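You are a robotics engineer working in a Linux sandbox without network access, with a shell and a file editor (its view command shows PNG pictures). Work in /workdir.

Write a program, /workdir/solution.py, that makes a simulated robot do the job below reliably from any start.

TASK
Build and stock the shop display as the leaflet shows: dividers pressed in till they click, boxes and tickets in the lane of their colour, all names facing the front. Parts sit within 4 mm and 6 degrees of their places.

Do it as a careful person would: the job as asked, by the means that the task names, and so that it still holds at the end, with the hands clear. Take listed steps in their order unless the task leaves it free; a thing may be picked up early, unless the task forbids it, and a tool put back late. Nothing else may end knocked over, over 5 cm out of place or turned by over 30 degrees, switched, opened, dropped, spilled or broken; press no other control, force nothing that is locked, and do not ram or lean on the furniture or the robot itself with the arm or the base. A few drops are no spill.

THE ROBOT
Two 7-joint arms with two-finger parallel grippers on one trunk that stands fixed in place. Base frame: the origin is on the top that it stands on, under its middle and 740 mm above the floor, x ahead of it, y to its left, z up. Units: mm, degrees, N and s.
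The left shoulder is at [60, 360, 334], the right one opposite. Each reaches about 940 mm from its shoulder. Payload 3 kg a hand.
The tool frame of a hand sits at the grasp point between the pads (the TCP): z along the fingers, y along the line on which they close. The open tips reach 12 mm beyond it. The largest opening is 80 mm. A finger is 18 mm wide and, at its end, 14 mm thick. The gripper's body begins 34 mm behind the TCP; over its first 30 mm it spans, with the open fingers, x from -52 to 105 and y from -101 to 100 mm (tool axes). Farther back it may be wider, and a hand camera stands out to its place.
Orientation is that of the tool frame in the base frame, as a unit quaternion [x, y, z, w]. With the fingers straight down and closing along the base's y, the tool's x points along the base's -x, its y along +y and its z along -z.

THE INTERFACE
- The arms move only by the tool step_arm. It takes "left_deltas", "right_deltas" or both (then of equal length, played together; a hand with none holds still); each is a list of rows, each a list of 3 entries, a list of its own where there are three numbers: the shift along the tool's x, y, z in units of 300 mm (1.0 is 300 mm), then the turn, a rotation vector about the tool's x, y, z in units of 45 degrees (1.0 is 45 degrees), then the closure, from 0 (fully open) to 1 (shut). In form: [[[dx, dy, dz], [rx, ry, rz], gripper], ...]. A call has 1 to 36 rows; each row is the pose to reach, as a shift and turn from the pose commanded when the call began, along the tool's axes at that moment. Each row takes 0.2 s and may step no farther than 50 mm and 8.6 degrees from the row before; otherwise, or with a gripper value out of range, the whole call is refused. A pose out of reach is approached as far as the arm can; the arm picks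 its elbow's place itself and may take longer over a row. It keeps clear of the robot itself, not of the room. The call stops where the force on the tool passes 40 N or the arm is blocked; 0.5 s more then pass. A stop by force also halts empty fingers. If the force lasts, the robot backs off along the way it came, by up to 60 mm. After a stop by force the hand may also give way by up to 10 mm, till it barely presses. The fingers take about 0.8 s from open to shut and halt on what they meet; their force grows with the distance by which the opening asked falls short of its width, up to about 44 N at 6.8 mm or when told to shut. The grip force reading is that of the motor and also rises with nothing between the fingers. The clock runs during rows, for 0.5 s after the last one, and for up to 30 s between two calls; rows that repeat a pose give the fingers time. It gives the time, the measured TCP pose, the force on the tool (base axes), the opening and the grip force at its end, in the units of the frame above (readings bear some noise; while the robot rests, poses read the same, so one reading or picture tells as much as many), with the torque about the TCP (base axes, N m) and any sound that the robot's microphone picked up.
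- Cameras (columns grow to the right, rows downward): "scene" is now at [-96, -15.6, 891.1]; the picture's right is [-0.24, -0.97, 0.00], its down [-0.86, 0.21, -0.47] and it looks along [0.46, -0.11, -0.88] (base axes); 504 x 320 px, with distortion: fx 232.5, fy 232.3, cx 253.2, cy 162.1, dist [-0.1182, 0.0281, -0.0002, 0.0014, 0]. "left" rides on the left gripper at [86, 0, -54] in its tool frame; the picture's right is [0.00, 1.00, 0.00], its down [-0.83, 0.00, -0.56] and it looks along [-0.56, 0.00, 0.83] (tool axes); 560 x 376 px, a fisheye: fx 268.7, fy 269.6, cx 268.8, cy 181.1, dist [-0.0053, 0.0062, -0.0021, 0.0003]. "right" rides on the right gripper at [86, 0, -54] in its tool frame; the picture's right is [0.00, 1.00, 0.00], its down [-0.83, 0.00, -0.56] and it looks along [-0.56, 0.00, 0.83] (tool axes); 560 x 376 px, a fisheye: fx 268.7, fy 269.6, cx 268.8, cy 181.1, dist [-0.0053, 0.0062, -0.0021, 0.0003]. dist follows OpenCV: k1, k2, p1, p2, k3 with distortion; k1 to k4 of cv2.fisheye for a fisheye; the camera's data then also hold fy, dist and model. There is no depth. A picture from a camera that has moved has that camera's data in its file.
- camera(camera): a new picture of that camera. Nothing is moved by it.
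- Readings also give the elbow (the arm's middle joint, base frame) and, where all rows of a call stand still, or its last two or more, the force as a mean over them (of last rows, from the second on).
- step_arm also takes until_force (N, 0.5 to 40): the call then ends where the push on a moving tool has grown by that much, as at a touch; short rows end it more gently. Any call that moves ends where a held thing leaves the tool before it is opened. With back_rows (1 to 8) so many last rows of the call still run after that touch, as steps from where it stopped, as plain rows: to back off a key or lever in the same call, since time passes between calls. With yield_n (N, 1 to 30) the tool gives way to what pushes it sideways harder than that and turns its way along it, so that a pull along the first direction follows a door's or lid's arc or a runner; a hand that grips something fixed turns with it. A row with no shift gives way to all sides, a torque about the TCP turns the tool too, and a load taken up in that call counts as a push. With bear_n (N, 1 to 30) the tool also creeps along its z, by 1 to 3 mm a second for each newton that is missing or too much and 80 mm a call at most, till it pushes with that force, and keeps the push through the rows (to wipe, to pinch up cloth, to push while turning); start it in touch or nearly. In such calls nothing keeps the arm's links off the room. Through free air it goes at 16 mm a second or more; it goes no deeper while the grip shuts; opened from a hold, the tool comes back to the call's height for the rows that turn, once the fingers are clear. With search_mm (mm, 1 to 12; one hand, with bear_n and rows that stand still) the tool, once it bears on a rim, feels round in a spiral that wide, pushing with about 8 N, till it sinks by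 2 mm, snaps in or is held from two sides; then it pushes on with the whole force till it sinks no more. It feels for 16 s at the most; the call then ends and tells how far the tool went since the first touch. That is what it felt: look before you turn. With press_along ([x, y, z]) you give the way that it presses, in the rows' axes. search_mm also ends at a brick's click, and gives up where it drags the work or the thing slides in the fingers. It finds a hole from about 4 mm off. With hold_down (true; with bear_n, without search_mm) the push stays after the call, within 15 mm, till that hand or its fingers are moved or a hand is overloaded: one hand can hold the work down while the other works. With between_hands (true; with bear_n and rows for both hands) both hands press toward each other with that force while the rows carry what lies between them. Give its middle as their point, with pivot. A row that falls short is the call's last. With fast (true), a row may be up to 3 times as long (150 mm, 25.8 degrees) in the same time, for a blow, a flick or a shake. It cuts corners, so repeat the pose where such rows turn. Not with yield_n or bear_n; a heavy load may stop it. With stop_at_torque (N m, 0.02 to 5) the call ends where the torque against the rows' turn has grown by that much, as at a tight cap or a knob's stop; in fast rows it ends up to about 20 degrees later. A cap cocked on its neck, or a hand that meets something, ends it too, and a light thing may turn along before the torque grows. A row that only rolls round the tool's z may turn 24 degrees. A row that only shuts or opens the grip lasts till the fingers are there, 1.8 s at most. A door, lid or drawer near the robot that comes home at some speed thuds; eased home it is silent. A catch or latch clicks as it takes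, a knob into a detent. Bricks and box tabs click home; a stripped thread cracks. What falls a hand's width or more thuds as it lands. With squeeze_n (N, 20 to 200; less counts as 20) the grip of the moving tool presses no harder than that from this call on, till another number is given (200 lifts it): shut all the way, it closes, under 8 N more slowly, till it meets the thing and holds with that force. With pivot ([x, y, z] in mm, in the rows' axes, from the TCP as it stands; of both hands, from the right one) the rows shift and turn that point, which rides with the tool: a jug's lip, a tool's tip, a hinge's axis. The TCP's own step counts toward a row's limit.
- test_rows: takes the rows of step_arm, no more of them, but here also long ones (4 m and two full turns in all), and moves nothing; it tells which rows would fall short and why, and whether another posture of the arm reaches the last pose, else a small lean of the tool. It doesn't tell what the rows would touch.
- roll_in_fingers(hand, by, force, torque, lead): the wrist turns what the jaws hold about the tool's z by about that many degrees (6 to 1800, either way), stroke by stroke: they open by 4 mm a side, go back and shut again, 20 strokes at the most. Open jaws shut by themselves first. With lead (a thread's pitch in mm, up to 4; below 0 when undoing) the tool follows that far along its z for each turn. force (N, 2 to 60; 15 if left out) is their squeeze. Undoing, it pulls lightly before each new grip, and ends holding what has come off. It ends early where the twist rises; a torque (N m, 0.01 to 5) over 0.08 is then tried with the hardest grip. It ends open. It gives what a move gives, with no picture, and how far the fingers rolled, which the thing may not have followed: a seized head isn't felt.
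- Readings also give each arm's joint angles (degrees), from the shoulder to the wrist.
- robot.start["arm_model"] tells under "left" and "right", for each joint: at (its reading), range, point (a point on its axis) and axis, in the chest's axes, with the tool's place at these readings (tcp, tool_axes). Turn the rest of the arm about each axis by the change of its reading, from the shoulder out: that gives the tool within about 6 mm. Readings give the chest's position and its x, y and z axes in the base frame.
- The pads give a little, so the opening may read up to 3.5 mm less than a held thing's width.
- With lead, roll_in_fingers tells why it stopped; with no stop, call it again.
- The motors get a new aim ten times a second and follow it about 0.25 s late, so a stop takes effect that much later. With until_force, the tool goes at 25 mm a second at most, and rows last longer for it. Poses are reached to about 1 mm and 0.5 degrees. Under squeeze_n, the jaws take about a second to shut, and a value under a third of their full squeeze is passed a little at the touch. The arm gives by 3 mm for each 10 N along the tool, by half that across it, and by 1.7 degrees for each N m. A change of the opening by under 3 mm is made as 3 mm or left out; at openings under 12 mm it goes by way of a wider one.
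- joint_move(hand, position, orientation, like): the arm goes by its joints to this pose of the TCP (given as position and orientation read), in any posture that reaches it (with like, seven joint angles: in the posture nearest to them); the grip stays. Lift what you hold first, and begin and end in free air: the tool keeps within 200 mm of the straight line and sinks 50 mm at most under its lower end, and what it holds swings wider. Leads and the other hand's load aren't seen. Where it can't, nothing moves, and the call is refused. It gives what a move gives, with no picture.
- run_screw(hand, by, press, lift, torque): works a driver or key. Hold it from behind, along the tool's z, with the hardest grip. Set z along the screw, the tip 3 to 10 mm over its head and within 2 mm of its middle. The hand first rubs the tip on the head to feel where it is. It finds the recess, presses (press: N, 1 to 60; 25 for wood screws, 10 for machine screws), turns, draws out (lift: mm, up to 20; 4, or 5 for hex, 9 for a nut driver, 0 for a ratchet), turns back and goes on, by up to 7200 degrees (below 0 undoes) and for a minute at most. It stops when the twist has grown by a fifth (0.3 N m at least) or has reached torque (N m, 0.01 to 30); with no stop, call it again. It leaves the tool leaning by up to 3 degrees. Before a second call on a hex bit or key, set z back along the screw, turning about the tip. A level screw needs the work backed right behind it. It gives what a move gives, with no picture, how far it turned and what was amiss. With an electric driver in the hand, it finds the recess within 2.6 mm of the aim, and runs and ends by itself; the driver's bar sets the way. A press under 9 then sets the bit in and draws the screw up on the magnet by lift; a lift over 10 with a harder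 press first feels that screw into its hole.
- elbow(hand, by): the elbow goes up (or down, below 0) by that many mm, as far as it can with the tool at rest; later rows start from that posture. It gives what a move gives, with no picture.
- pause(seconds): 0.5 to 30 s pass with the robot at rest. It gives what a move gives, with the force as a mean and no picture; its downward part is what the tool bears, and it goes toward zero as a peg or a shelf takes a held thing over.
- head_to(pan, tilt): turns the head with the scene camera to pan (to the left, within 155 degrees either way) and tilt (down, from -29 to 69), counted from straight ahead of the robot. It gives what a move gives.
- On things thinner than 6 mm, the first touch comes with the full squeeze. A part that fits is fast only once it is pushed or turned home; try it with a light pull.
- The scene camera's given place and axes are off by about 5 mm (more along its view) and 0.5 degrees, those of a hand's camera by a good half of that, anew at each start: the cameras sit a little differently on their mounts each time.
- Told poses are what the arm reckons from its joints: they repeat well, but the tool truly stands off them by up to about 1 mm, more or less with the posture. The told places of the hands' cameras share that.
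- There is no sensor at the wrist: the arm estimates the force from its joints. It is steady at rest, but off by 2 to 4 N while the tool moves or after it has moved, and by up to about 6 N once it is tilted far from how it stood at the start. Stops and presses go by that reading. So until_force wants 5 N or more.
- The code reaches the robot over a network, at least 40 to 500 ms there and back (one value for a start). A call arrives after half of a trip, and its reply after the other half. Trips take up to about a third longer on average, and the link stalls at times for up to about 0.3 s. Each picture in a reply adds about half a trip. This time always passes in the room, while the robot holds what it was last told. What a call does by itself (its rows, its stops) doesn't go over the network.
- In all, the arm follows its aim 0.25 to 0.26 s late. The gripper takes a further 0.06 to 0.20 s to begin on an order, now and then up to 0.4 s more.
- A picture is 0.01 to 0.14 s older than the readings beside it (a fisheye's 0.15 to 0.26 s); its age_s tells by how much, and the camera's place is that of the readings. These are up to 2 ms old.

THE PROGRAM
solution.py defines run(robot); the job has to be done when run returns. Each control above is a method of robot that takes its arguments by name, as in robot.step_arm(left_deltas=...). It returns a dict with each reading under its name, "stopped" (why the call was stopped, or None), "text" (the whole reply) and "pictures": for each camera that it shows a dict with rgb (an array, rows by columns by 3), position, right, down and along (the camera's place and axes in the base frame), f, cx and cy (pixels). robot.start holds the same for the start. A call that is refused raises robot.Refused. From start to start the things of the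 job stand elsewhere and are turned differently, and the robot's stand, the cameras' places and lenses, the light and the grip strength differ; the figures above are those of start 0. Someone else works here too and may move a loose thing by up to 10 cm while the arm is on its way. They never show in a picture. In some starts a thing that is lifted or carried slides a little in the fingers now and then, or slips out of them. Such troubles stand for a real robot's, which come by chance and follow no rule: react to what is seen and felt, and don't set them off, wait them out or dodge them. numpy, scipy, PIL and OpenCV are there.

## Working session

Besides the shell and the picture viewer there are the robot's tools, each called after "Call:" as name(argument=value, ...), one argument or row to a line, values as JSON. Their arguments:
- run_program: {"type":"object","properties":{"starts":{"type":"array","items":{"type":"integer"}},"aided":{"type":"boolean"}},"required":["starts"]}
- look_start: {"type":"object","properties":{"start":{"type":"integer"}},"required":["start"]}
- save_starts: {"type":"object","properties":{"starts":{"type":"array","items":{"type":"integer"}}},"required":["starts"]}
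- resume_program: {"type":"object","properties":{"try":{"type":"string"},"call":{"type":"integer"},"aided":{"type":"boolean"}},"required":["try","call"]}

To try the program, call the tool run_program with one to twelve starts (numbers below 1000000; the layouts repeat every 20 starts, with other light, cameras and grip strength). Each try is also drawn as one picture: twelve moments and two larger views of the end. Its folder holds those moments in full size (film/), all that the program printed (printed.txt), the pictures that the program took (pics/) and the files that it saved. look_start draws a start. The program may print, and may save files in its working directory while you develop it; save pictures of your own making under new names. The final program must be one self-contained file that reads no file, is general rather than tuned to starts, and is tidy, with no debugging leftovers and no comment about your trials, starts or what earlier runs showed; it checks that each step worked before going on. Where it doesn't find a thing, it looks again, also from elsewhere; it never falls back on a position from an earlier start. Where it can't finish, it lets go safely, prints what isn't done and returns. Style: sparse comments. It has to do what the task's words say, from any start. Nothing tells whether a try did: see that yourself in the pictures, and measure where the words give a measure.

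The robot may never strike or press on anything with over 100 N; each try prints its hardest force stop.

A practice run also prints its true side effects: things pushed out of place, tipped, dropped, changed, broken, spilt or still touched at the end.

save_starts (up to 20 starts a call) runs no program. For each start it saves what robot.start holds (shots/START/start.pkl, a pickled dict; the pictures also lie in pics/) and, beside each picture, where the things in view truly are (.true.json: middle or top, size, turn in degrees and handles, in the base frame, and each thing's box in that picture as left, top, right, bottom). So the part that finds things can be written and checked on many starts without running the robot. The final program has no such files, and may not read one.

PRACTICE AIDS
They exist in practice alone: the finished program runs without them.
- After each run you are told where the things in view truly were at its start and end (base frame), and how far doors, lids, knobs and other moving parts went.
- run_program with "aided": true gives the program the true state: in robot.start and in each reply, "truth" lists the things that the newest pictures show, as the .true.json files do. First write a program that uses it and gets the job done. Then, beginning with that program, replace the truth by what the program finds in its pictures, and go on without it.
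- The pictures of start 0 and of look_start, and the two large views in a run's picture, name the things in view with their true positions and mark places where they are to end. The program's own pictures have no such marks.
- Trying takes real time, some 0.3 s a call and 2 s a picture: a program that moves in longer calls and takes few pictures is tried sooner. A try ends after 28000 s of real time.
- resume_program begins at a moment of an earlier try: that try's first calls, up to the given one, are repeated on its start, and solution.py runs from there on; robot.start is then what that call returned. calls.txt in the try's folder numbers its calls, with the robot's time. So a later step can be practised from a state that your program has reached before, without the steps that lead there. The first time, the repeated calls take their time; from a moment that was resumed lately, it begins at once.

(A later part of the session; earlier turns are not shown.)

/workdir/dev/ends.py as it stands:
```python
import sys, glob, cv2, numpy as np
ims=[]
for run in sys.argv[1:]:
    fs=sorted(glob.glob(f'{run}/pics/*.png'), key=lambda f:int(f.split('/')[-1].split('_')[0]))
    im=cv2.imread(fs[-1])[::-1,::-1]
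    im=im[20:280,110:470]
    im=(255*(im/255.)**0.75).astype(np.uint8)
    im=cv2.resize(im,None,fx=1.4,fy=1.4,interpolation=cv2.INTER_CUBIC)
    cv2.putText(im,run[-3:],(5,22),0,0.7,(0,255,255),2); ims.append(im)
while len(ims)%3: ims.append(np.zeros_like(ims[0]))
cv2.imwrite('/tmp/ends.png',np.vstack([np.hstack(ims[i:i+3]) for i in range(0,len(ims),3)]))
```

View /tmp/v.png

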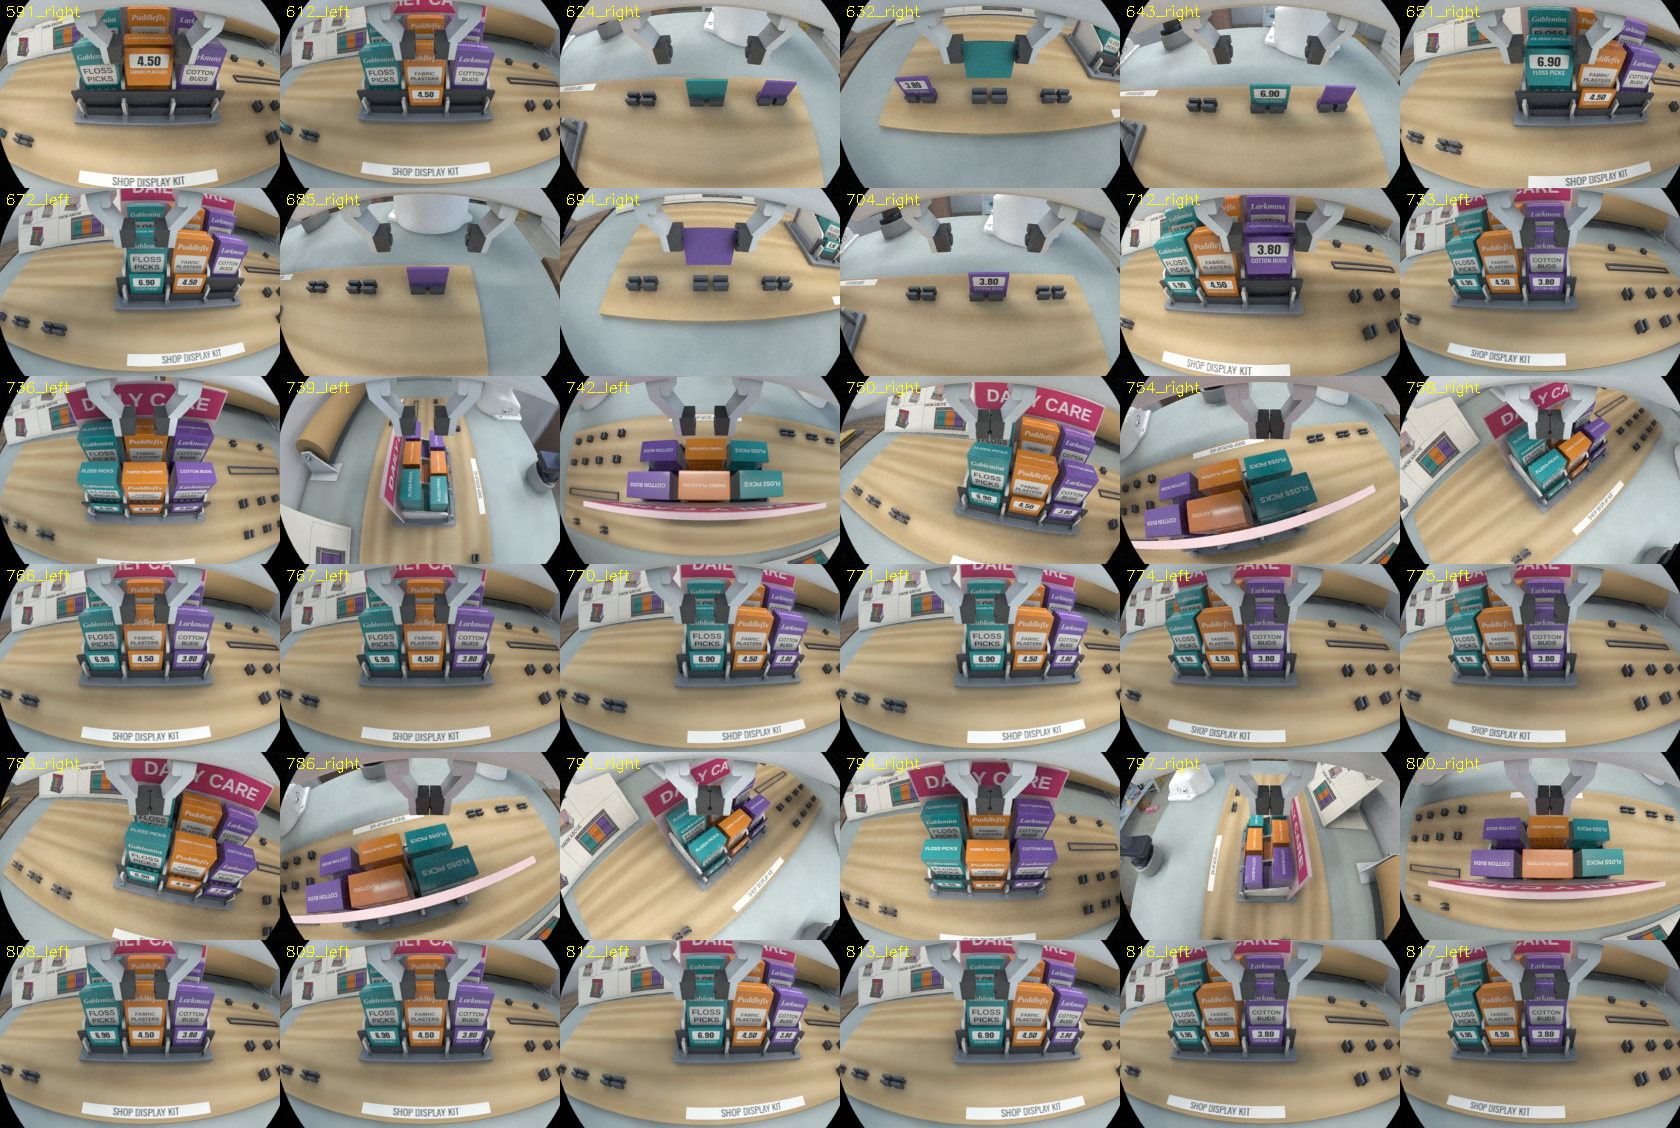

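Call:
run_program(
  starts=[310,311,312,313,314,315,316,317,318,319],
)

```text
start 310: the program ran to its end; ended at 1211 s after 593 calls; force stops 0; side effects: none; picture: runs/076_start310/film.png
truly, at the start (base frame, mm): front rail middle [340.0, -260.0, 26.0], turned -90.0 degrees; back panel middle [410.0, -260.0, 85.0], turned -90.0 degrees; teal floss box middle [288.0, 350.0, 45.0], turned -84.0 degrees; teal floss box middle [388.0, 180.0, 45.0], turned -100.0 degrees; teal price ticket middle [203.0, 270.0, 28.0], turned -90.0 degrees; orange plaster box middle [288.0, 265.0, 45.0], turned -20.0 degrees; orange plaster box middle [370.0, 368.0, 45.0], turned 145.0 degrees; orange price ticket middle [203.0, 190.0, 28.0], turned -90.0 degrees; purple cotton bud box middle [304.0, 166.0, 45.0], turned 57.0 degrees; purple cotton bud box middle [388.0, 265.0, 45.0], turned -76.0 degrees; lane divider middle [233.0, -175.0, 42.0], turned -90.0 degrees; lane divider middle [233.0, -231.0, 42.0], turned -90.0 degrees; lane divider middle [233.0, -287.0, 42.0], turned -90.0 degrees; lane divider middle [233.0, -343.0, 42.0], turned -90.0 degrees; display leaflet middle [568.0, 325.0, 133.0], turned -92.0 degrees; display base middle [303.0, 10.0, 34.0], turned -90.0 degrees
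truly, at the end (base frame, mm): front rail middle [258.0, 10.0, 35.0], turned -90.0 degrees; back panel middle [345.0, 10.0, 94.0], turned -90.0 degrees; teal floss box middle [325.0, 64.0, 90.0], turned -90.0 degrees; teal floss box middle [281.0, 62.0, 66.0], turned -91.0 degrees; teal price ticket middle [257.0, 64.0, 41.0], turned -90.0 degrees; orange plaster box middle [282.0, 11.0, 66.0], turned -90.0 degrees; orange plaster box middle [324.0, 10.0, 90.0], turned -91.0 degrees; orange price ticket middle [257.0, 9.0, 41.0], turned -90.0 degrees; purple cotton bud box middle [282.0, -43.0, 66.0], turned -90.0 degrees; purple cotton bud box middle [323.0, -44.0, 90.0], turned -91.0 degrees; purple price ticket middle [257.0, -44.0, 41.0], turned -90.0 degrees; lane divider middle [303.0, 91.0, 51.0], turned -90.0 degrees; lane divider middle [303.0, 37.0, 51.0], turned -90.0 degrees; lane divider middle [303.0, -17.0, 51.0], turned -90.0 degrees; lane divider middle [303.0, -71.0, 51.0], turned -90.0 degrees
The display is built and stocked.

start 311: the program ran to its end; ended at 1165 s after 604 calls; force stops 1, the hardest at 40 N; side effects: none; picture: runs/076_start311/film.png
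truly, at the start (base frame, mm): front rail middle [337.0, -267.0, 26.0], turned -173.0 degrees; back panel middle [461.0, -410.0, 85.0], turned -90.0 degrees; teal floss box middle [338.0, 200.0, 45.0], turned -84.0 degrees; teal floss box middle [438.0, 30.0, 45.0], turned -100.0 degrees; teal price ticket middle [253.0, 120.0, 28.0], turned -90.0 degrees; orange plaster box middle [338.0, 115.0, 45.0], turned -20.0 degrees; orange plaster box middle [425.0, 217.0, 45.0], turned -169.0 degrees; orange price ticket middle [253.0, 40.0, 28.0], turned -90.0 degrees; purple cotton bud box middle [351.0, 51.0, 45.0], turned -80.0 degrees; purple cotton bud box middle [438.0, 115.0, 45.0], turned -76.0 degrees; purple price ticket middle [253.0, 200.0, 28.0], turned -90.0 degrees; lane divider middle [283.0, -325.0, 42.0], turned -90.0 degrees; lane divider middle [283.0, -381.0, 42.0], turned -90.0 degrees; lane divider middle [283.0, -437.0, 42.0], turned -90.0 degrees; lane divider middle [283.0, -493.0, 42.0], turned -90.0 degrees; display leaflet middle [617.0, 183.0, 133.0], turned -91.0 degrees
truly, at the end (base frame, mm): front rail middle [308.0, -140.0, 35.0], turned -90.0 degrees; back panel middle [395.0, -139.0, 94.0], turned -90.0 degrees; teal floss box middle [374.0, -86.0, 90.0], turned -90.0 degrees; teal floss box middle [329.0, -86.0, 66.0], turned -91.0 degrees; teal price ticket middle [307.0, -86.0, 41.0], turned -90.0 degrees; orange plaster box middle [331.0, -139.0, 66.0], turned -89.0 degrees; orange plaster box middle [373.0, -140.0, 90.0], turned -90.0 degrees; orange price ticket middle [307.0, -140.0, 41.0], turned -90.0 degrees; purple cotton bud box middle [331.0, -195.0, 66.0], turned -90.0 degrees; purple cotton bud box middle [374.0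, -193.0, 90.0], turned -90.0 degrees; purple price ticket middle [307.0, -194.0, 41.0], turned -90.0 degrees; lane divider middle [353.0, -59.0, 51.0], turned -90.0 degrees; lane divider middle [353.0, -113.0, 51.0], turned -90.0 degrees; lane divider middle [353.0, -167.0, 51.0], turned -90.0 degrees; lane divider middle [353.0, -221.0, 51.0], turned -90.0 degrees; display base middle [353.0, -140.0, 34.0], turned -90.0 degrees
Trouble with the teal box: stopped in row 4 (right hand): the held thing left the tool.
Trouble with the teal box: stopped in row 4 (left hand): the held thing left the tool.
The display is built and stocked.

start 312: the program ran to its end; ended at 1144 s after 546 calls; force stops 1, the hardest at 40 N; side effects: none; picture: runs/076_start312/film.png
truly, at the start (base frame, mm): front rail middle [390.0, -260.0, 26.0], turned -90.0 degrees; back panel middle [460.0, -260.0, 85.0], turned -90.0 degrees; teal floss box middle [338.0, 350.0, 45.0], turned -84.0 degrees; teal floss box middle [419.0, 198.0, 45.0], turned 77.0 degrees; teal price ticket middle [253.0, 270.0, 28.0], turned -90.0 degrees; orange plaster box middle [338.0, 265.0, 45.0], turned -20.0 degrees; orange plaster box middle [438.0, 350.0, 45.0], turned -90.0 degrees; orange price ticket middle [253.0, 190.0, 28.0], turned -90.0 degrees; purple cotton bud box middle [338.0, 180.0, 45.0], turned -98.0 degrees; purple cotton bud box middle [438.0, 265.0, 45.0], turned -76.0 degrees; purple price ticket middle [253.0, 350.0, 28.0], turned -90.0 degrees; lane divider middle [283.0, -175.0, 42.0], turned -90.0 degrees; lane divider middle [283.0, -231.0, 42.0], turned -90.0 degrees; lane divider middle [283.0, -287.0, 42.0], turned -90.0 degrees; lane divider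 middle [283.0, -343.0, 42.0], turned -90.0 degrees; display leaflet middle [622.0, 357.0, 133.0], turned -90.0 degrees
truly, at the end (base frame, mm): front rail middle [307.0, 9.0, 35.0], turned -90.0 degrees; back panel middle [394.0, 10.0, 94.0], turned -90.0 degrees; teal floss box middle [373.0, 64.0, 90.0], turned -90.0 degrees; teal floss box middle [331.0, 64.0, 66.0], turned -91.0 degrees; teal price ticket middle [307.0, 64.0, 41.0], turned -90.0 degrees; orange plaster box middle [330.0, 10.0, 66.0], turned -91.0 degrees; orange plaster box middle [374.0, 9.0, 90.0], turned -90.0 degrees; orange price ticket middle [307.0, 9.0, 41.0], turned -90.0 degrees; purple cotton bud box middle [330.0, -45.0, 66.0], turned -91.0 degrees; purple cotton bud box middle [374.0, -44.0, 90.0], turned -91.0 degrees; purple price ticket middle [307.0, -45.0, 41.0], turned -90.0 degrees; lane divider middle [353.0, 90.0, 51.0], turned -90.0 degrees; lane divider middle [353.0, 36.0, 51.0], turned -90.0 degrees; lane divider middle [353.0, -18.0, 51.0], turned -90.0 degrees; lane divider middle [353.0, -72.0, 51.0], turned -90.0 degrees
The display is built and stocked.

start 313: the program ran to its end; ended at 1407 s after 735 calls; force stops 0; side effects: none; picture: runs/076_start313/film.png
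truly, at the start (base frame, mm): front rail middle [390.0, -360.0, 26.0], turned -90.0 degrees; back panel middle [460.0, -360.0, 85.0], turned -90.0 degrees; teal floss box middle [338.0, 250.0, 45.0], turned -84.0 degrees; teal floss box middle [438.0, 80.0, 45.0], turned -100.0 degrees; teal price ticket middle [253.0, 170.0, 28.0], turned -90.0 degrees; orange plaster box middle [338.0, 165.0, 45.0], turned -20.0 degrees; orange plaster box middle [438.0, 250.0, 45.0], turned -90.0 degrees; orange price ticket middle [253.0, 90.0, 28.0], turned -90.0 degrees; purple cotton bud box middle [338.0, 80.0, 45.0], turned -98.0 degrees; purple cotton bud box middle [426.0, 184.0, 45.0], turned -100.0 degrees; purple price ticket middle [253.0, 250.0, 28.0], turned -90.0 degrees; lane divider middle [283.0, -275.0, 42.0], turned -90.0 degrees; lane divider middle [283.0, -331.0, 42.0], turned -90.0 degrees; lane divider middle [283.0, -387.0, 42.0], turned -90.0 degrees; lane divider middle [283.0, -443.0, 42.0], turned -90.0 degrees; display leaflet middle [617.0, 176.0, 133.0], turned -92.0 degrees
truly, at the end (base frame, mm): front rail middle [307.0, -91.0, 35.0], turned -90.0 degrees; back panel middle [394.0, -91.0, 94.0], turned -90.0 degrees; teal floss box middle [373.0, -38.0, 90.0], turned -90.0 degrees; teal floss box middle [330.0, -37.0, 66.0], turned -90.0 degrees; teal price ticket middle [307.0, -37.0, 41.0], turned -90.0 degrees; orange plaster box middle [329.0, -90.0, 66.0], turned -90.0 degrees; orange plaster box middle [373.0, -90.0, 90.0], turned -90.0 degrees; orange price ticket middle [307.0, -91.0, 41.0], turned -90.0 degrees; purple cotton bud box middle [331.0, -144.0, 66.0], turned -90.0 degrees; purple cotton bud box middle [373.0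, -145.0, 90.0], turned -90.0 degrees; purple price ticket middle [306.0, -145.0, 41.0], turned -90.0 degrees; lane divider middle [353.0, -63.0, 51.0], turned -90.0 degrees; lane divider middle [352.0, -117.0, 51.0], turned -90.0 degrees; lane divider middle [352.0, -171.0, 51.0], turned -90.0 degrees; lane divider middle [353.0, -9.0, 51.0], turned -90.0 degrees; display base middle [352.0, -90.0, 34.0], turned -90.0 degrees
Trouble with the divider: stopped in row 4 (right hand): the held thing left the tool.
Trouble with the teal box: stopped in row 9 (right hand): the held thing left the tool.
Trouble with the teal box: stopped in row 23 (left hand): the held thing left the tool.
The display is built and stocked.

start 314: the program ran to its end; ended at 927 s after 536 calls; force stops 0; side effects: none; picture: runs/076_start314/film.png
truly, at the start (base frame, mm): front rail middle [390.0, -360.0, 26.0], turned -90.0 degrees; back panel middle [460.0, -360.0, 85.0], turned -90.0 degrees; teal floss box middle [338.0, 250.0, 45.0], turned -84.0 degrees; teal floss box middle [438.0, 80.0, 45.0], turned -100.0 degrees; teal price ticket middle [253.0, 170.0, 28.0], turned -90.0 degrees; orange plaster box middle [338.0, 165.0, 45.0], turned -20.0 degrees; orange plaster box middle [438.0, 250.0, 45.0], turned -90.0 degrees; orange price ticket middle [253.0, 90.0, 28.0], turned -90.0 degrees; purple cotton bud box middle [338.0, 80.0, 45.0], turned -98.0 degrees; purple cotton bud box middle [455.0, 184.0, 45.0], turned 48.0 degrees; purple price ticket middle [253.0, 250.0, 28.0], turned -90.0 degrees; lane divider middle [283.0, -275.0, 42.0], turned -90.0 degrees; lane divider middle [283.0, -331.0, 42.0], turned -90.0 degrees; lane divider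 middle [283.0, -387.0, 42.0], turned -90.0 degrees; lane divider middle [283.0, -443.0, 42.0], turned -90.0 degrees; display leaflet middle [615.0, 230.0, 133.0], turned -91.0 degrees
truly, at the end (base frame, mm): front rail middle [307.0, -90.0, 35.0], turned -90.0 degrees; back panel middle [395.0, -90.0, 94.0], turned -90.0 degrees; teal floss box middle [373.0, -37.0, 90.0], turned -89.0 degrees; teal floss box middle [331.0, -36.0, 66.0], turned -89.0 degrees; teal price ticket middle [307.0, -36.0, 41.0], turned -90.0 degrees; orange plaster box middle [330.0, -91.0, 66.0], turned -90.0 degrees; orange plaster box middle [373.0, -90.0, 90.0], turned -90.0 degrees; orange price ticket middle [307.0, -90.0, 41.0], turned -90.0 degrees; purple cotton bud box middle [330.0, -144.0, 66.0], turned -90.0 degrees; purple cotton bud box middle [373.0, -143.0, 90.0], turned -89.0 degrees; purple price ticket middle [307.0, -144.0, 41.0], turned -90.0 degrees; lane divider middle [352.0, -9.0, 51.0], turned -90.0 degrees; lane divider middle [352.0, -63.0, 51.0], turned -89.0 degrees; lane divider middle [353.0, -171.0, 51.0], turned -90.0 degrees; lane divider middle [353.0, -117.0, 51.0], turned -90.0 degrees; display base middle [353.0, -90.0, 34.0], turned -90.0 degrees
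Trouble with the divider: stopped in row 4 (right hand): the held thing left the tool.
The display is built and stocked.

start 315: the program ran to its end; ended at 1033 s after 550 calls; force stops 1, the hardest at 40 N; side effects: none; picture: runs/076_start315/film.png
truly, at the start (base frame, mm): front rail middle [390.0, -410.0, 26.0], turned -90.0 degrees; back panel middle [460.0, -410.0, 85.0], turned -90.0 degrees; teal floss box middle [338.0, 200.0, 45.0], turned -84.0 degrees; teal floss box middle [435.0, 47.0, 45.0], turned 74.0 degrees; teal price ticket middle [253.0, 120.0, 28.0], turned -90.0 degrees; orange plaster box middle [338.0, 129.0, 45.0], turned -139.0 degrees; orange plaster box middle [438.0, 200.0, 45.0], turned -90.0 degrees; orange price ticket middle [253.0, 40.0, 28.0], turned -90.0 degrees; purple cotton bud box middle [338.0, 30.0, 45.0], turned -98.0 degrees; purple cotton bud box middle [438.0, 115.0, 45.0], turned -76.0 degrees; purple price ticket middle [253.0, 200.0, 28.0], turned -90.0 degrees; lane divider middle [283.0, -325.0, 42.0], turned -90.0 degrees; lane divider middle [283.0, -381.0, 42.0], turned -90.0 degrees; lane divider middle [283.0, -437.0, 42.0], turned -90.0 degrees; lane divider middle [283.0, -493.0, 42.0], turned -90.0 degrees; display leaflet middle [623.0, 190.0, 133.0], turned -90.0 degrees
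truly, at the end (base frame, mm): front rail middle [307.0, -140.0, 35.0], turned -90.0 degrees; back panel middle [396.0, -140.0, 94.0], turned -90.0 degrees; teal floss box middle [373.0, -87.0, 90.0], turned -90.0 degrees; teal floss box middle [330.0, -87.0, 66.0], turned -91.0 degrees; teal price ticket middle [307.0, -87.0, 41.0], turned -90.0 degrees; orange plaster box middle [330.0, -140.0, 66.0], turned -90.0 degrees; orange plaster box middle [373.0, -139.0, 90.0], turned -90.0 degrees; orange price ticket middle [307.0, -140.0, 41.0], turned -90.0 degrees; purple cotton bud box middle [330.0, -193.0, 66.0], turned -90.0 degrees; purple cotton bud box middle [375.0, -194.0, 90.0], turned -90.0 degrees; purple price ticket middle [307.0, -194.0, 41.0], turned -90.0 degrees; lane divider middle [353.0, -59.0, 51.0], turned -90.0 degrees; lane divider middle [353.0, -113.0, 51.0], turned -90.0 degrees; lane divider middle [353.0, -167.0, 51.0], turned -90.0 degrees; lane divider middle [352.0, -221.0, 51.0], turned -90.0 degrees; display base middle [353.0, -140.0, 34.0], turned -90.0 degrees
Trouble with the panel: stopped in row 3 (right hand): the held thing left the tool.
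The display is built and stocked.

start 316: the program ran to its end; ended at 929 s after 509 calls; force stops 0; side effects: none; picture: runs/076_start316/film.png
truly, at the start (base frame, mm): front rail middle [367.0, -290.0, 26.0], turned -95.0 degrees; back panel middle [461.0, -310.0, 85.0], turned -90.0 degrees; teal floss box middle [338.0, 300.0, 45.0], turned -84.0 degrees; teal floss box middle [447.0, 138.0, 45.0], turned -51.0 degrees; teal price ticket middle [253.0, 220.0, 28.0], turned -90.0 degrees; orange plaster box middle [338.0, 215.0, 45.0], turned -20.0 degrees; orange plaster box middle [457.0, 284.0, 45.0], turned -128.0 degrees; orange price ticket middle [253.0, 140.0, 28.0], turned -90.0 degrees; purple cotton bud box middle [338.0, 130.0, 45.0], turned -98.0 degrees; purple cotton bud box middle [438.0, 215.0, 45.0], turned -76.0 degrees; purple price ticket middle [253.0, 300.0, 28.0], turned -90.0 degrees; lane divider middle [283.0, -225.0, 42.0], turned -90.0 degrees; lane divider middle [283.0, -281.0, 42.0], turned -90.0 degrees; lane divider middle [283.0, -337.0, 42.0], turned -90.0 degrees; lane divider middle [283.0, -393.0, 42.0], turned -90.0 degrees; display leaflet middle [621.0, 268.0, 133.0], turned -91.0 degrees
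truly, at the end (base frame, mm): front rail middle [307.0, -40.0, 35.0], turned -90.0 degrees; back panel middle [396.0, -40.0, 94.0], turned -90.0 degrees; teal floss box middle [372.0, 12.0, 90.0], turned -91.0 degrees; teal floss box middle [330.0, 13.0, 66.0], turned -91.0 degrees; teal price ticket middle [307.0, 14.0, 41.0], turned -90.0 degrees; orange plaster box middle [330.0, -40.0, 66.0], turned -91.0 degrees; orange plaster box middle [372.0, -40.0, 90.0], turned -90.0 degrees; orange price ticket middle [307.0, -39.0, 41.0], turned -90.0 degrees; purple cotton bud box middle [330.0, -95.0, 66.0], turned -90.0 degrees; purple cotton bud box middle [373.0, -94.0, 90.0], turned -90.0 degrees; purple price ticket middle [307.0, -93.0, 41.0], turned -90.0 degrees; lane divider middle [353.0, 41.0, 51.0], turned -91.0 degrees; lane divider middle [353.0, -13.0, 51.0], turned -91.0 degrees; lane divider middle [352.0, -67.0, 51.0], turned -91.0 degrees; lane divider middle [352.0, -121.0, 51.0], turned -90.0 degrees
The display is built and stocked.

start 317: the program ran to its end; ended at 947 s after 523 calls; force stops 0; side effects: none; picture: runs/076_start317/film.png
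truly, at the start (base frame, mm): front rail middle [364.0, -274.0, 26.0], turned -89.0 degrees; back panel middle [460.0, -260.0, 85.0], turned -90.0 degrees; teal floss box middle [338.0, 350.0, 45.0], turned -84.0 degrees; teal floss box middle [438.0, 180.0, 45.0], turned -100.0 degrees; teal price ticket middle [253.0, 270.0, 28.0], turned -90.0 degrees; orange plaster box middle [338.0, 265.0, 45.0], turned -20.0 degrees; orange plaster box middle [438.0, 350.0, 45.0], turned -90.0 degrees; orange price ticket middle [253.0, 190.0, 28.0], turned -90.0 degrees; purple cotton bud box middle [338.0, 180.0, 45.0], turned -98.0 degrees; purple cotton bud box middle [438.0, 265.0, 45.0], turned -76.0 degrees; purple price ticket middle [253.0, 350.0, 28.0], turned -90.0 degrees; lane divider middle [283.0, -175.0, 42.0], turned -90.0 degrees; lane divider middle [283.0, -231.0, 42.0], turned -90.0 degrees; lane divider middle [283.0, -287.0, 42.0], turned -90.0 degrees; lane divider middle [283.0, -343.0, 42.0], turned -90.0 degrees; display leaflet middle [606.0, 358.0, 133.0], turned -90.0 degrees
truly, at the end (base frame, mm): front rail middle [308.0, 10.0, 35.0], turned -90.0 degrees; back panel middle [395.0, 10.0, 94.0], turned -90.0 degrees; teal floss box middle [375.0, 63.0, 90.0], turned -90.0 degrees; teal floss box middle [331.0, 63.0, 66.0], turned -90.0 degrees; teal price ticket middle [308.0, 64.0, 41.0], turned -90.0 degrees; orange plaster box middle [331.0, 10.0, 66.0], turned -90.0 degrees; orange plaster box middle [374.0, 9.0, 90.0], turned -90.0 degrees; orange price ticket middle [307.0, 10.0, 41.0], turned -90.0 degrees; purple cotton bud box middle [331.0, -45.0, 66.0], turned -90.0 degrees; purple cotton bud box middle [374.0, -45.0,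 90.0], turned -90.0 degrees; purple price ticket middle [307.0, -44.0, 41.0], turned -90.0 degrees; lane divider middle [353.0, 91.0, 51.0], turned -90.0 degrees; lane divider middle [353.0, 37.0, 51.0], turned -90.0 degrees; lane divider middle [353.0, -17.0, 51.0], turned -90.0 degrees; lane divider middle [353.0, -71.0, 51.0], turned -90.0 degrees
The display is built and stocked.

start 318: the program ran to its end; ended at 1102 s after 641 calls; force stops 0; side effects: none; picture: runs/076_start318/film.png
truly, at the start (base frame, mm): front rail middle [379.0, -312.0, 26.0], turned 84.0 degrees; back panel middle [410.0, -310.0, 85.0], turned -90.0 degrees; teal floss box middle [288.0, 300.0, 45.0], turned -84.0 degrees; teal floss box middle [388.0, 130.0, 45.0], turned -100.0 degrees; teal price ticket middle [203.0, 220.0, 28.0], turned -90.0 degrees; orange plaster box middle [288.0, 215.0, 45.0], turned -20.0 degrees; orange plaster box middle [406.0, 292.0, 45.0], turned 141.0 degrees; orange price ticket middle [203.0, 140.0, 28.0], turned -90.0 degrees; purple cotton bud box middle [288.0, 130.0, 45.0], turned -98.0 degrees; purple cotton bud box middle [388.0, 215.0, 45.0], turned -76.0 degrees; purple price ticket middle [203.0, 300.0, 28.0], turned -90.0 degrees; lane divider middle [233.0, -225.0, 42.0], turned -90.0 degrees; lane divider middle [233.0, -281.0, 42.0], turned -90.0 degrees; lane divider middle [233.0, -337.0, 42.0], turned -90.0 degrees; lane divider middle [233.0, -393.0, 42.0], turned -90.0 degrees; display leaflet middle [564.0, 228.0, 133.0], turned -92.0 degrees
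truly, at the end (base frame, mm): front rail middle [258.0, -40.0, 35.0], turned -90.0 degrees; back panel middle [345.0, -41.0, 94.0], turned -90.0 degrees; teal floss box middle [324.0, 14.0, 90.0], turned -91.0 degrees; teal floss box middle [280.0, 15.0, 66.0], turned -91.0 degrees; teal price ticket middle [258.0, 14.0, 41.0], turned -90.0 degrees; orange plaster box middle [281.0, -40.0, 66.0], turned -90.0 degrees; orange plaster box middle [325.0, -40.0, 90.0], turned -90.0 degrees; orange price ticket middle [257.0, -39.0, 41.0], turned -90.0 degrees; purple cotton bud box middle [281.0, -94.0, 66.0], turned -90.0 degrees; purple cotton bud box middle [323.0, -95.0, 90.0], turned -90.0 degrees; purple price ticket middle [257.0, -93.0, 41.0], turned -90.0 degrees; lane divider middle [303.0, 41.0, 51.0], turned -90.0 degrees; lane divider middle [303.0, -13.0, 51.0], turned -90.0 degrees; lane divider middle [303.0, -67.0, 51.0], turned -90.0 degrees; lane divider middle [303.0, -121.0, 51.0], turned -90.0 degrees
Trouble with the teal ticket: the teal ticket is the other way round.
The display is built and stocked.

start 319: the program ran to its end; ended at 1136 s after 694 calls; force stops 1, the hardest at 42 N; side effects: none; picture: runs/076_start319/film.png
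truly, at the start (base frame, mm): front rail middle [340.0, -360.0, 26.0], turned -90.0 degrees; back panel middle [410.0, -360.0, 85.0], turned -90.0 degrees; teal floss box middle [300.0, 269.0, 45.0], turned 174.0 degrees; teal floss box middle [408.0, 60.0, 45.0], turned 95.0 degrees; teal price ticket middle [203.0, 170.0, 28.0], turned -90.0 degrees; orange plaster box middle [288.0, 165.0, 45.0], turned -20.0 degrees; orange plaster box middle [388.0, 250.0, 45.0], turned -90.0 degrees; orange price ticket middle [203.0, 90.0, 28.0], turned -90.0 degrees; purple cotton bud box middle [288.0, 80.0, 45.0], turned -98.0 degrees; purple cotton bud box middle [388.0, 165.0, 45.0], turned -76.0 degrees; purple price ticket middle [203.0, 250.0, 28.0], turned -90.0 degrees; lane divider middle [233.0, -275.0, 42.0], turned -90.0 degrees; lane divider middle [233.0, -331.0, 42.0], turned -90.0 degrees; lane divider middle [233.0, -387.0, 42.0], turned -90.0 degrees; lane divider middle [233.0, -443.0, 42.0], turned -90.0 degrees; display leaflet middle [565.0, 196.0, 133.0], turned -89.0 degrees
truly, at the end (base frame, mm): front rail middle [258.0, -90.0, 35.0], turned -90.0 degrees; back panel middle [345.0, -90.0, 94.0], turned -90.0 degrees; teal floss box middle [281.0, -35.0, 66.0], turned -90.0 degrees; teal floss box middle [323.0, -37.0, 90.0], turned -90.0 degrees; teal price ticket middle [258.0, -37.0, 41.0], turned -90.0 degrees; orange plaster box middle [280.0, -90.0, 66.0], turned -90.0 degrees; orange plaster box middle [324.0, -90.0, 90.0], turned -90.0 degrees; orange price ticket middle [258.0, -90.0, 41.0], turned -90.0 degrees; purple cotton bud box middle [280.0, -143.0, 66.0], turned -90.0 degrees; purple cotton bud box middle [323.0, -145.0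, 90.0], turned -90.0 degrees; purple price ticket middle [258.0, -144.0, 41.0], turned -90.0 degrees; lane divider middle [303.0, -9.0, 51.0], turned -90.0 degrees; lane divider middle [303.0, -63.0, 51.0], turned -90.0 degrees; lane divider middle [303.0, -171.0, 51.0], turned -90.0 degrees; lane divider middle [303.0, -117.0, 51.0], turned -90.0 degrees; display base middle [303.0, -90.0, 34.0], turned -90.0 degrees
Trouble with the divider: stopped in row 2 (right hand): the force on the tool passed its limit at 42 N (the readings are from after the stop).
The display is built and stocked.
```

```bash
cd /workdir && python dev/ends.py runs/076_start31* && cat runs/075_start30*/printed.txt runs/076_start31*/printed.txt | grep -c "left the tool"; grep -l "left the tool" runs/075_start30*/printed.txt runs/076_start31*/printed.txt | wc -l; cmp solution.py runs/076_start319/solution.py && echo same; for s in 311 312 315 319; do echo == $s; grep -n -i "force\|stop" runs/076_start$s/calls.txt | head -5; done; grep -n "#" solution.py | cut -c1-150
```

```text
19
11
same
== 311
== 312
== 315
== 319
29:# ---------------------------------------------------------------- geometry
172:# The kit. A part's x runs to its back, y to the left, z up from its foot.
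212:    # The kit's board and the shop's furniture, seen from the base.
223:# The hand, in the tool's frame.
300:# ---------------------------------------------------------------- pictures
313:# The lanes' colours against grey: red over green and blue over green.
523:    # Each view may be off by a pixel or so as a whole.
628:# What is printed on the parts: how much of each patch is inked, and where it lies.
796:# ---------------------------------------------------------------- arms
932:            # Rows count from the commanded pose, which is only known through the readings.
968:# ---------------------------------------------------------------- planning
1009:# A grip that costs this much only serves to bring a part to where it can be taken better.
1042:# In its pocket a ticket leaves room for the fingertips only at its top: it drops the last bit.
1177:        # A load may slide down in the fingers, so it first gets more room below.
1404:# ---------------------------------------------------------------- the job
1406:# The leaflet's stages. Each step is a kind of part, its colour, and its place on the base.
1413:# Where to look for the kit, from the base: target, heading, pitch and distance of the camera.
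1419:# Parts are aimed toward a chamfer or wall to slide on; a divider lands front first, so its catch takes the push.
1422:# Where a part is tried, one place after another, till it goes in.
1431:# A part that stops less than this above its seat is in: on a stand, and in the display.
1448:    # Getting about
1510:    # Finding things
1667:    # Handling
1783:        # The pads square the part up and centre it.
1860:            # In its holder, a divider that has slid down in the fingers stops equally high wherever it is tried.
2052:                # Work on one ticket can rock the rail and tip another one.
```

View /tmp/ends.png

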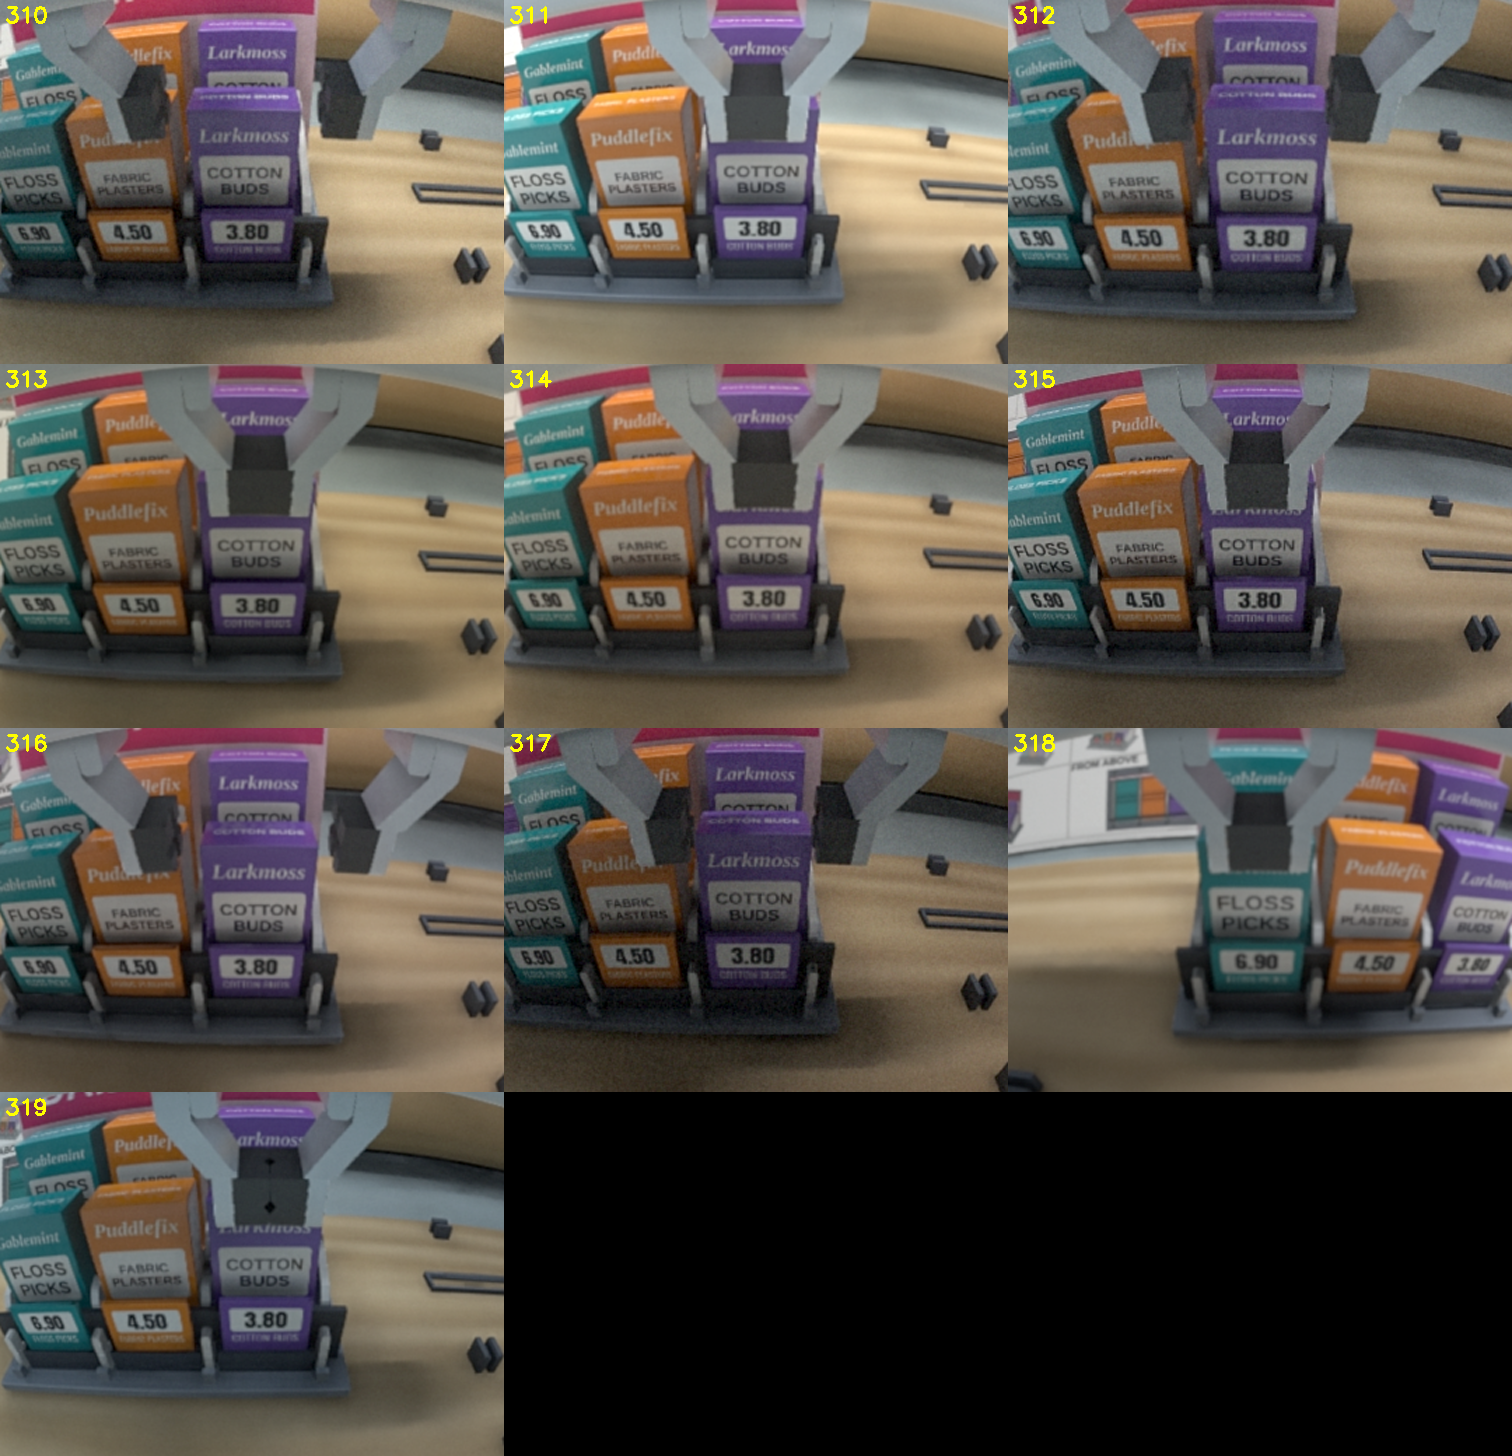

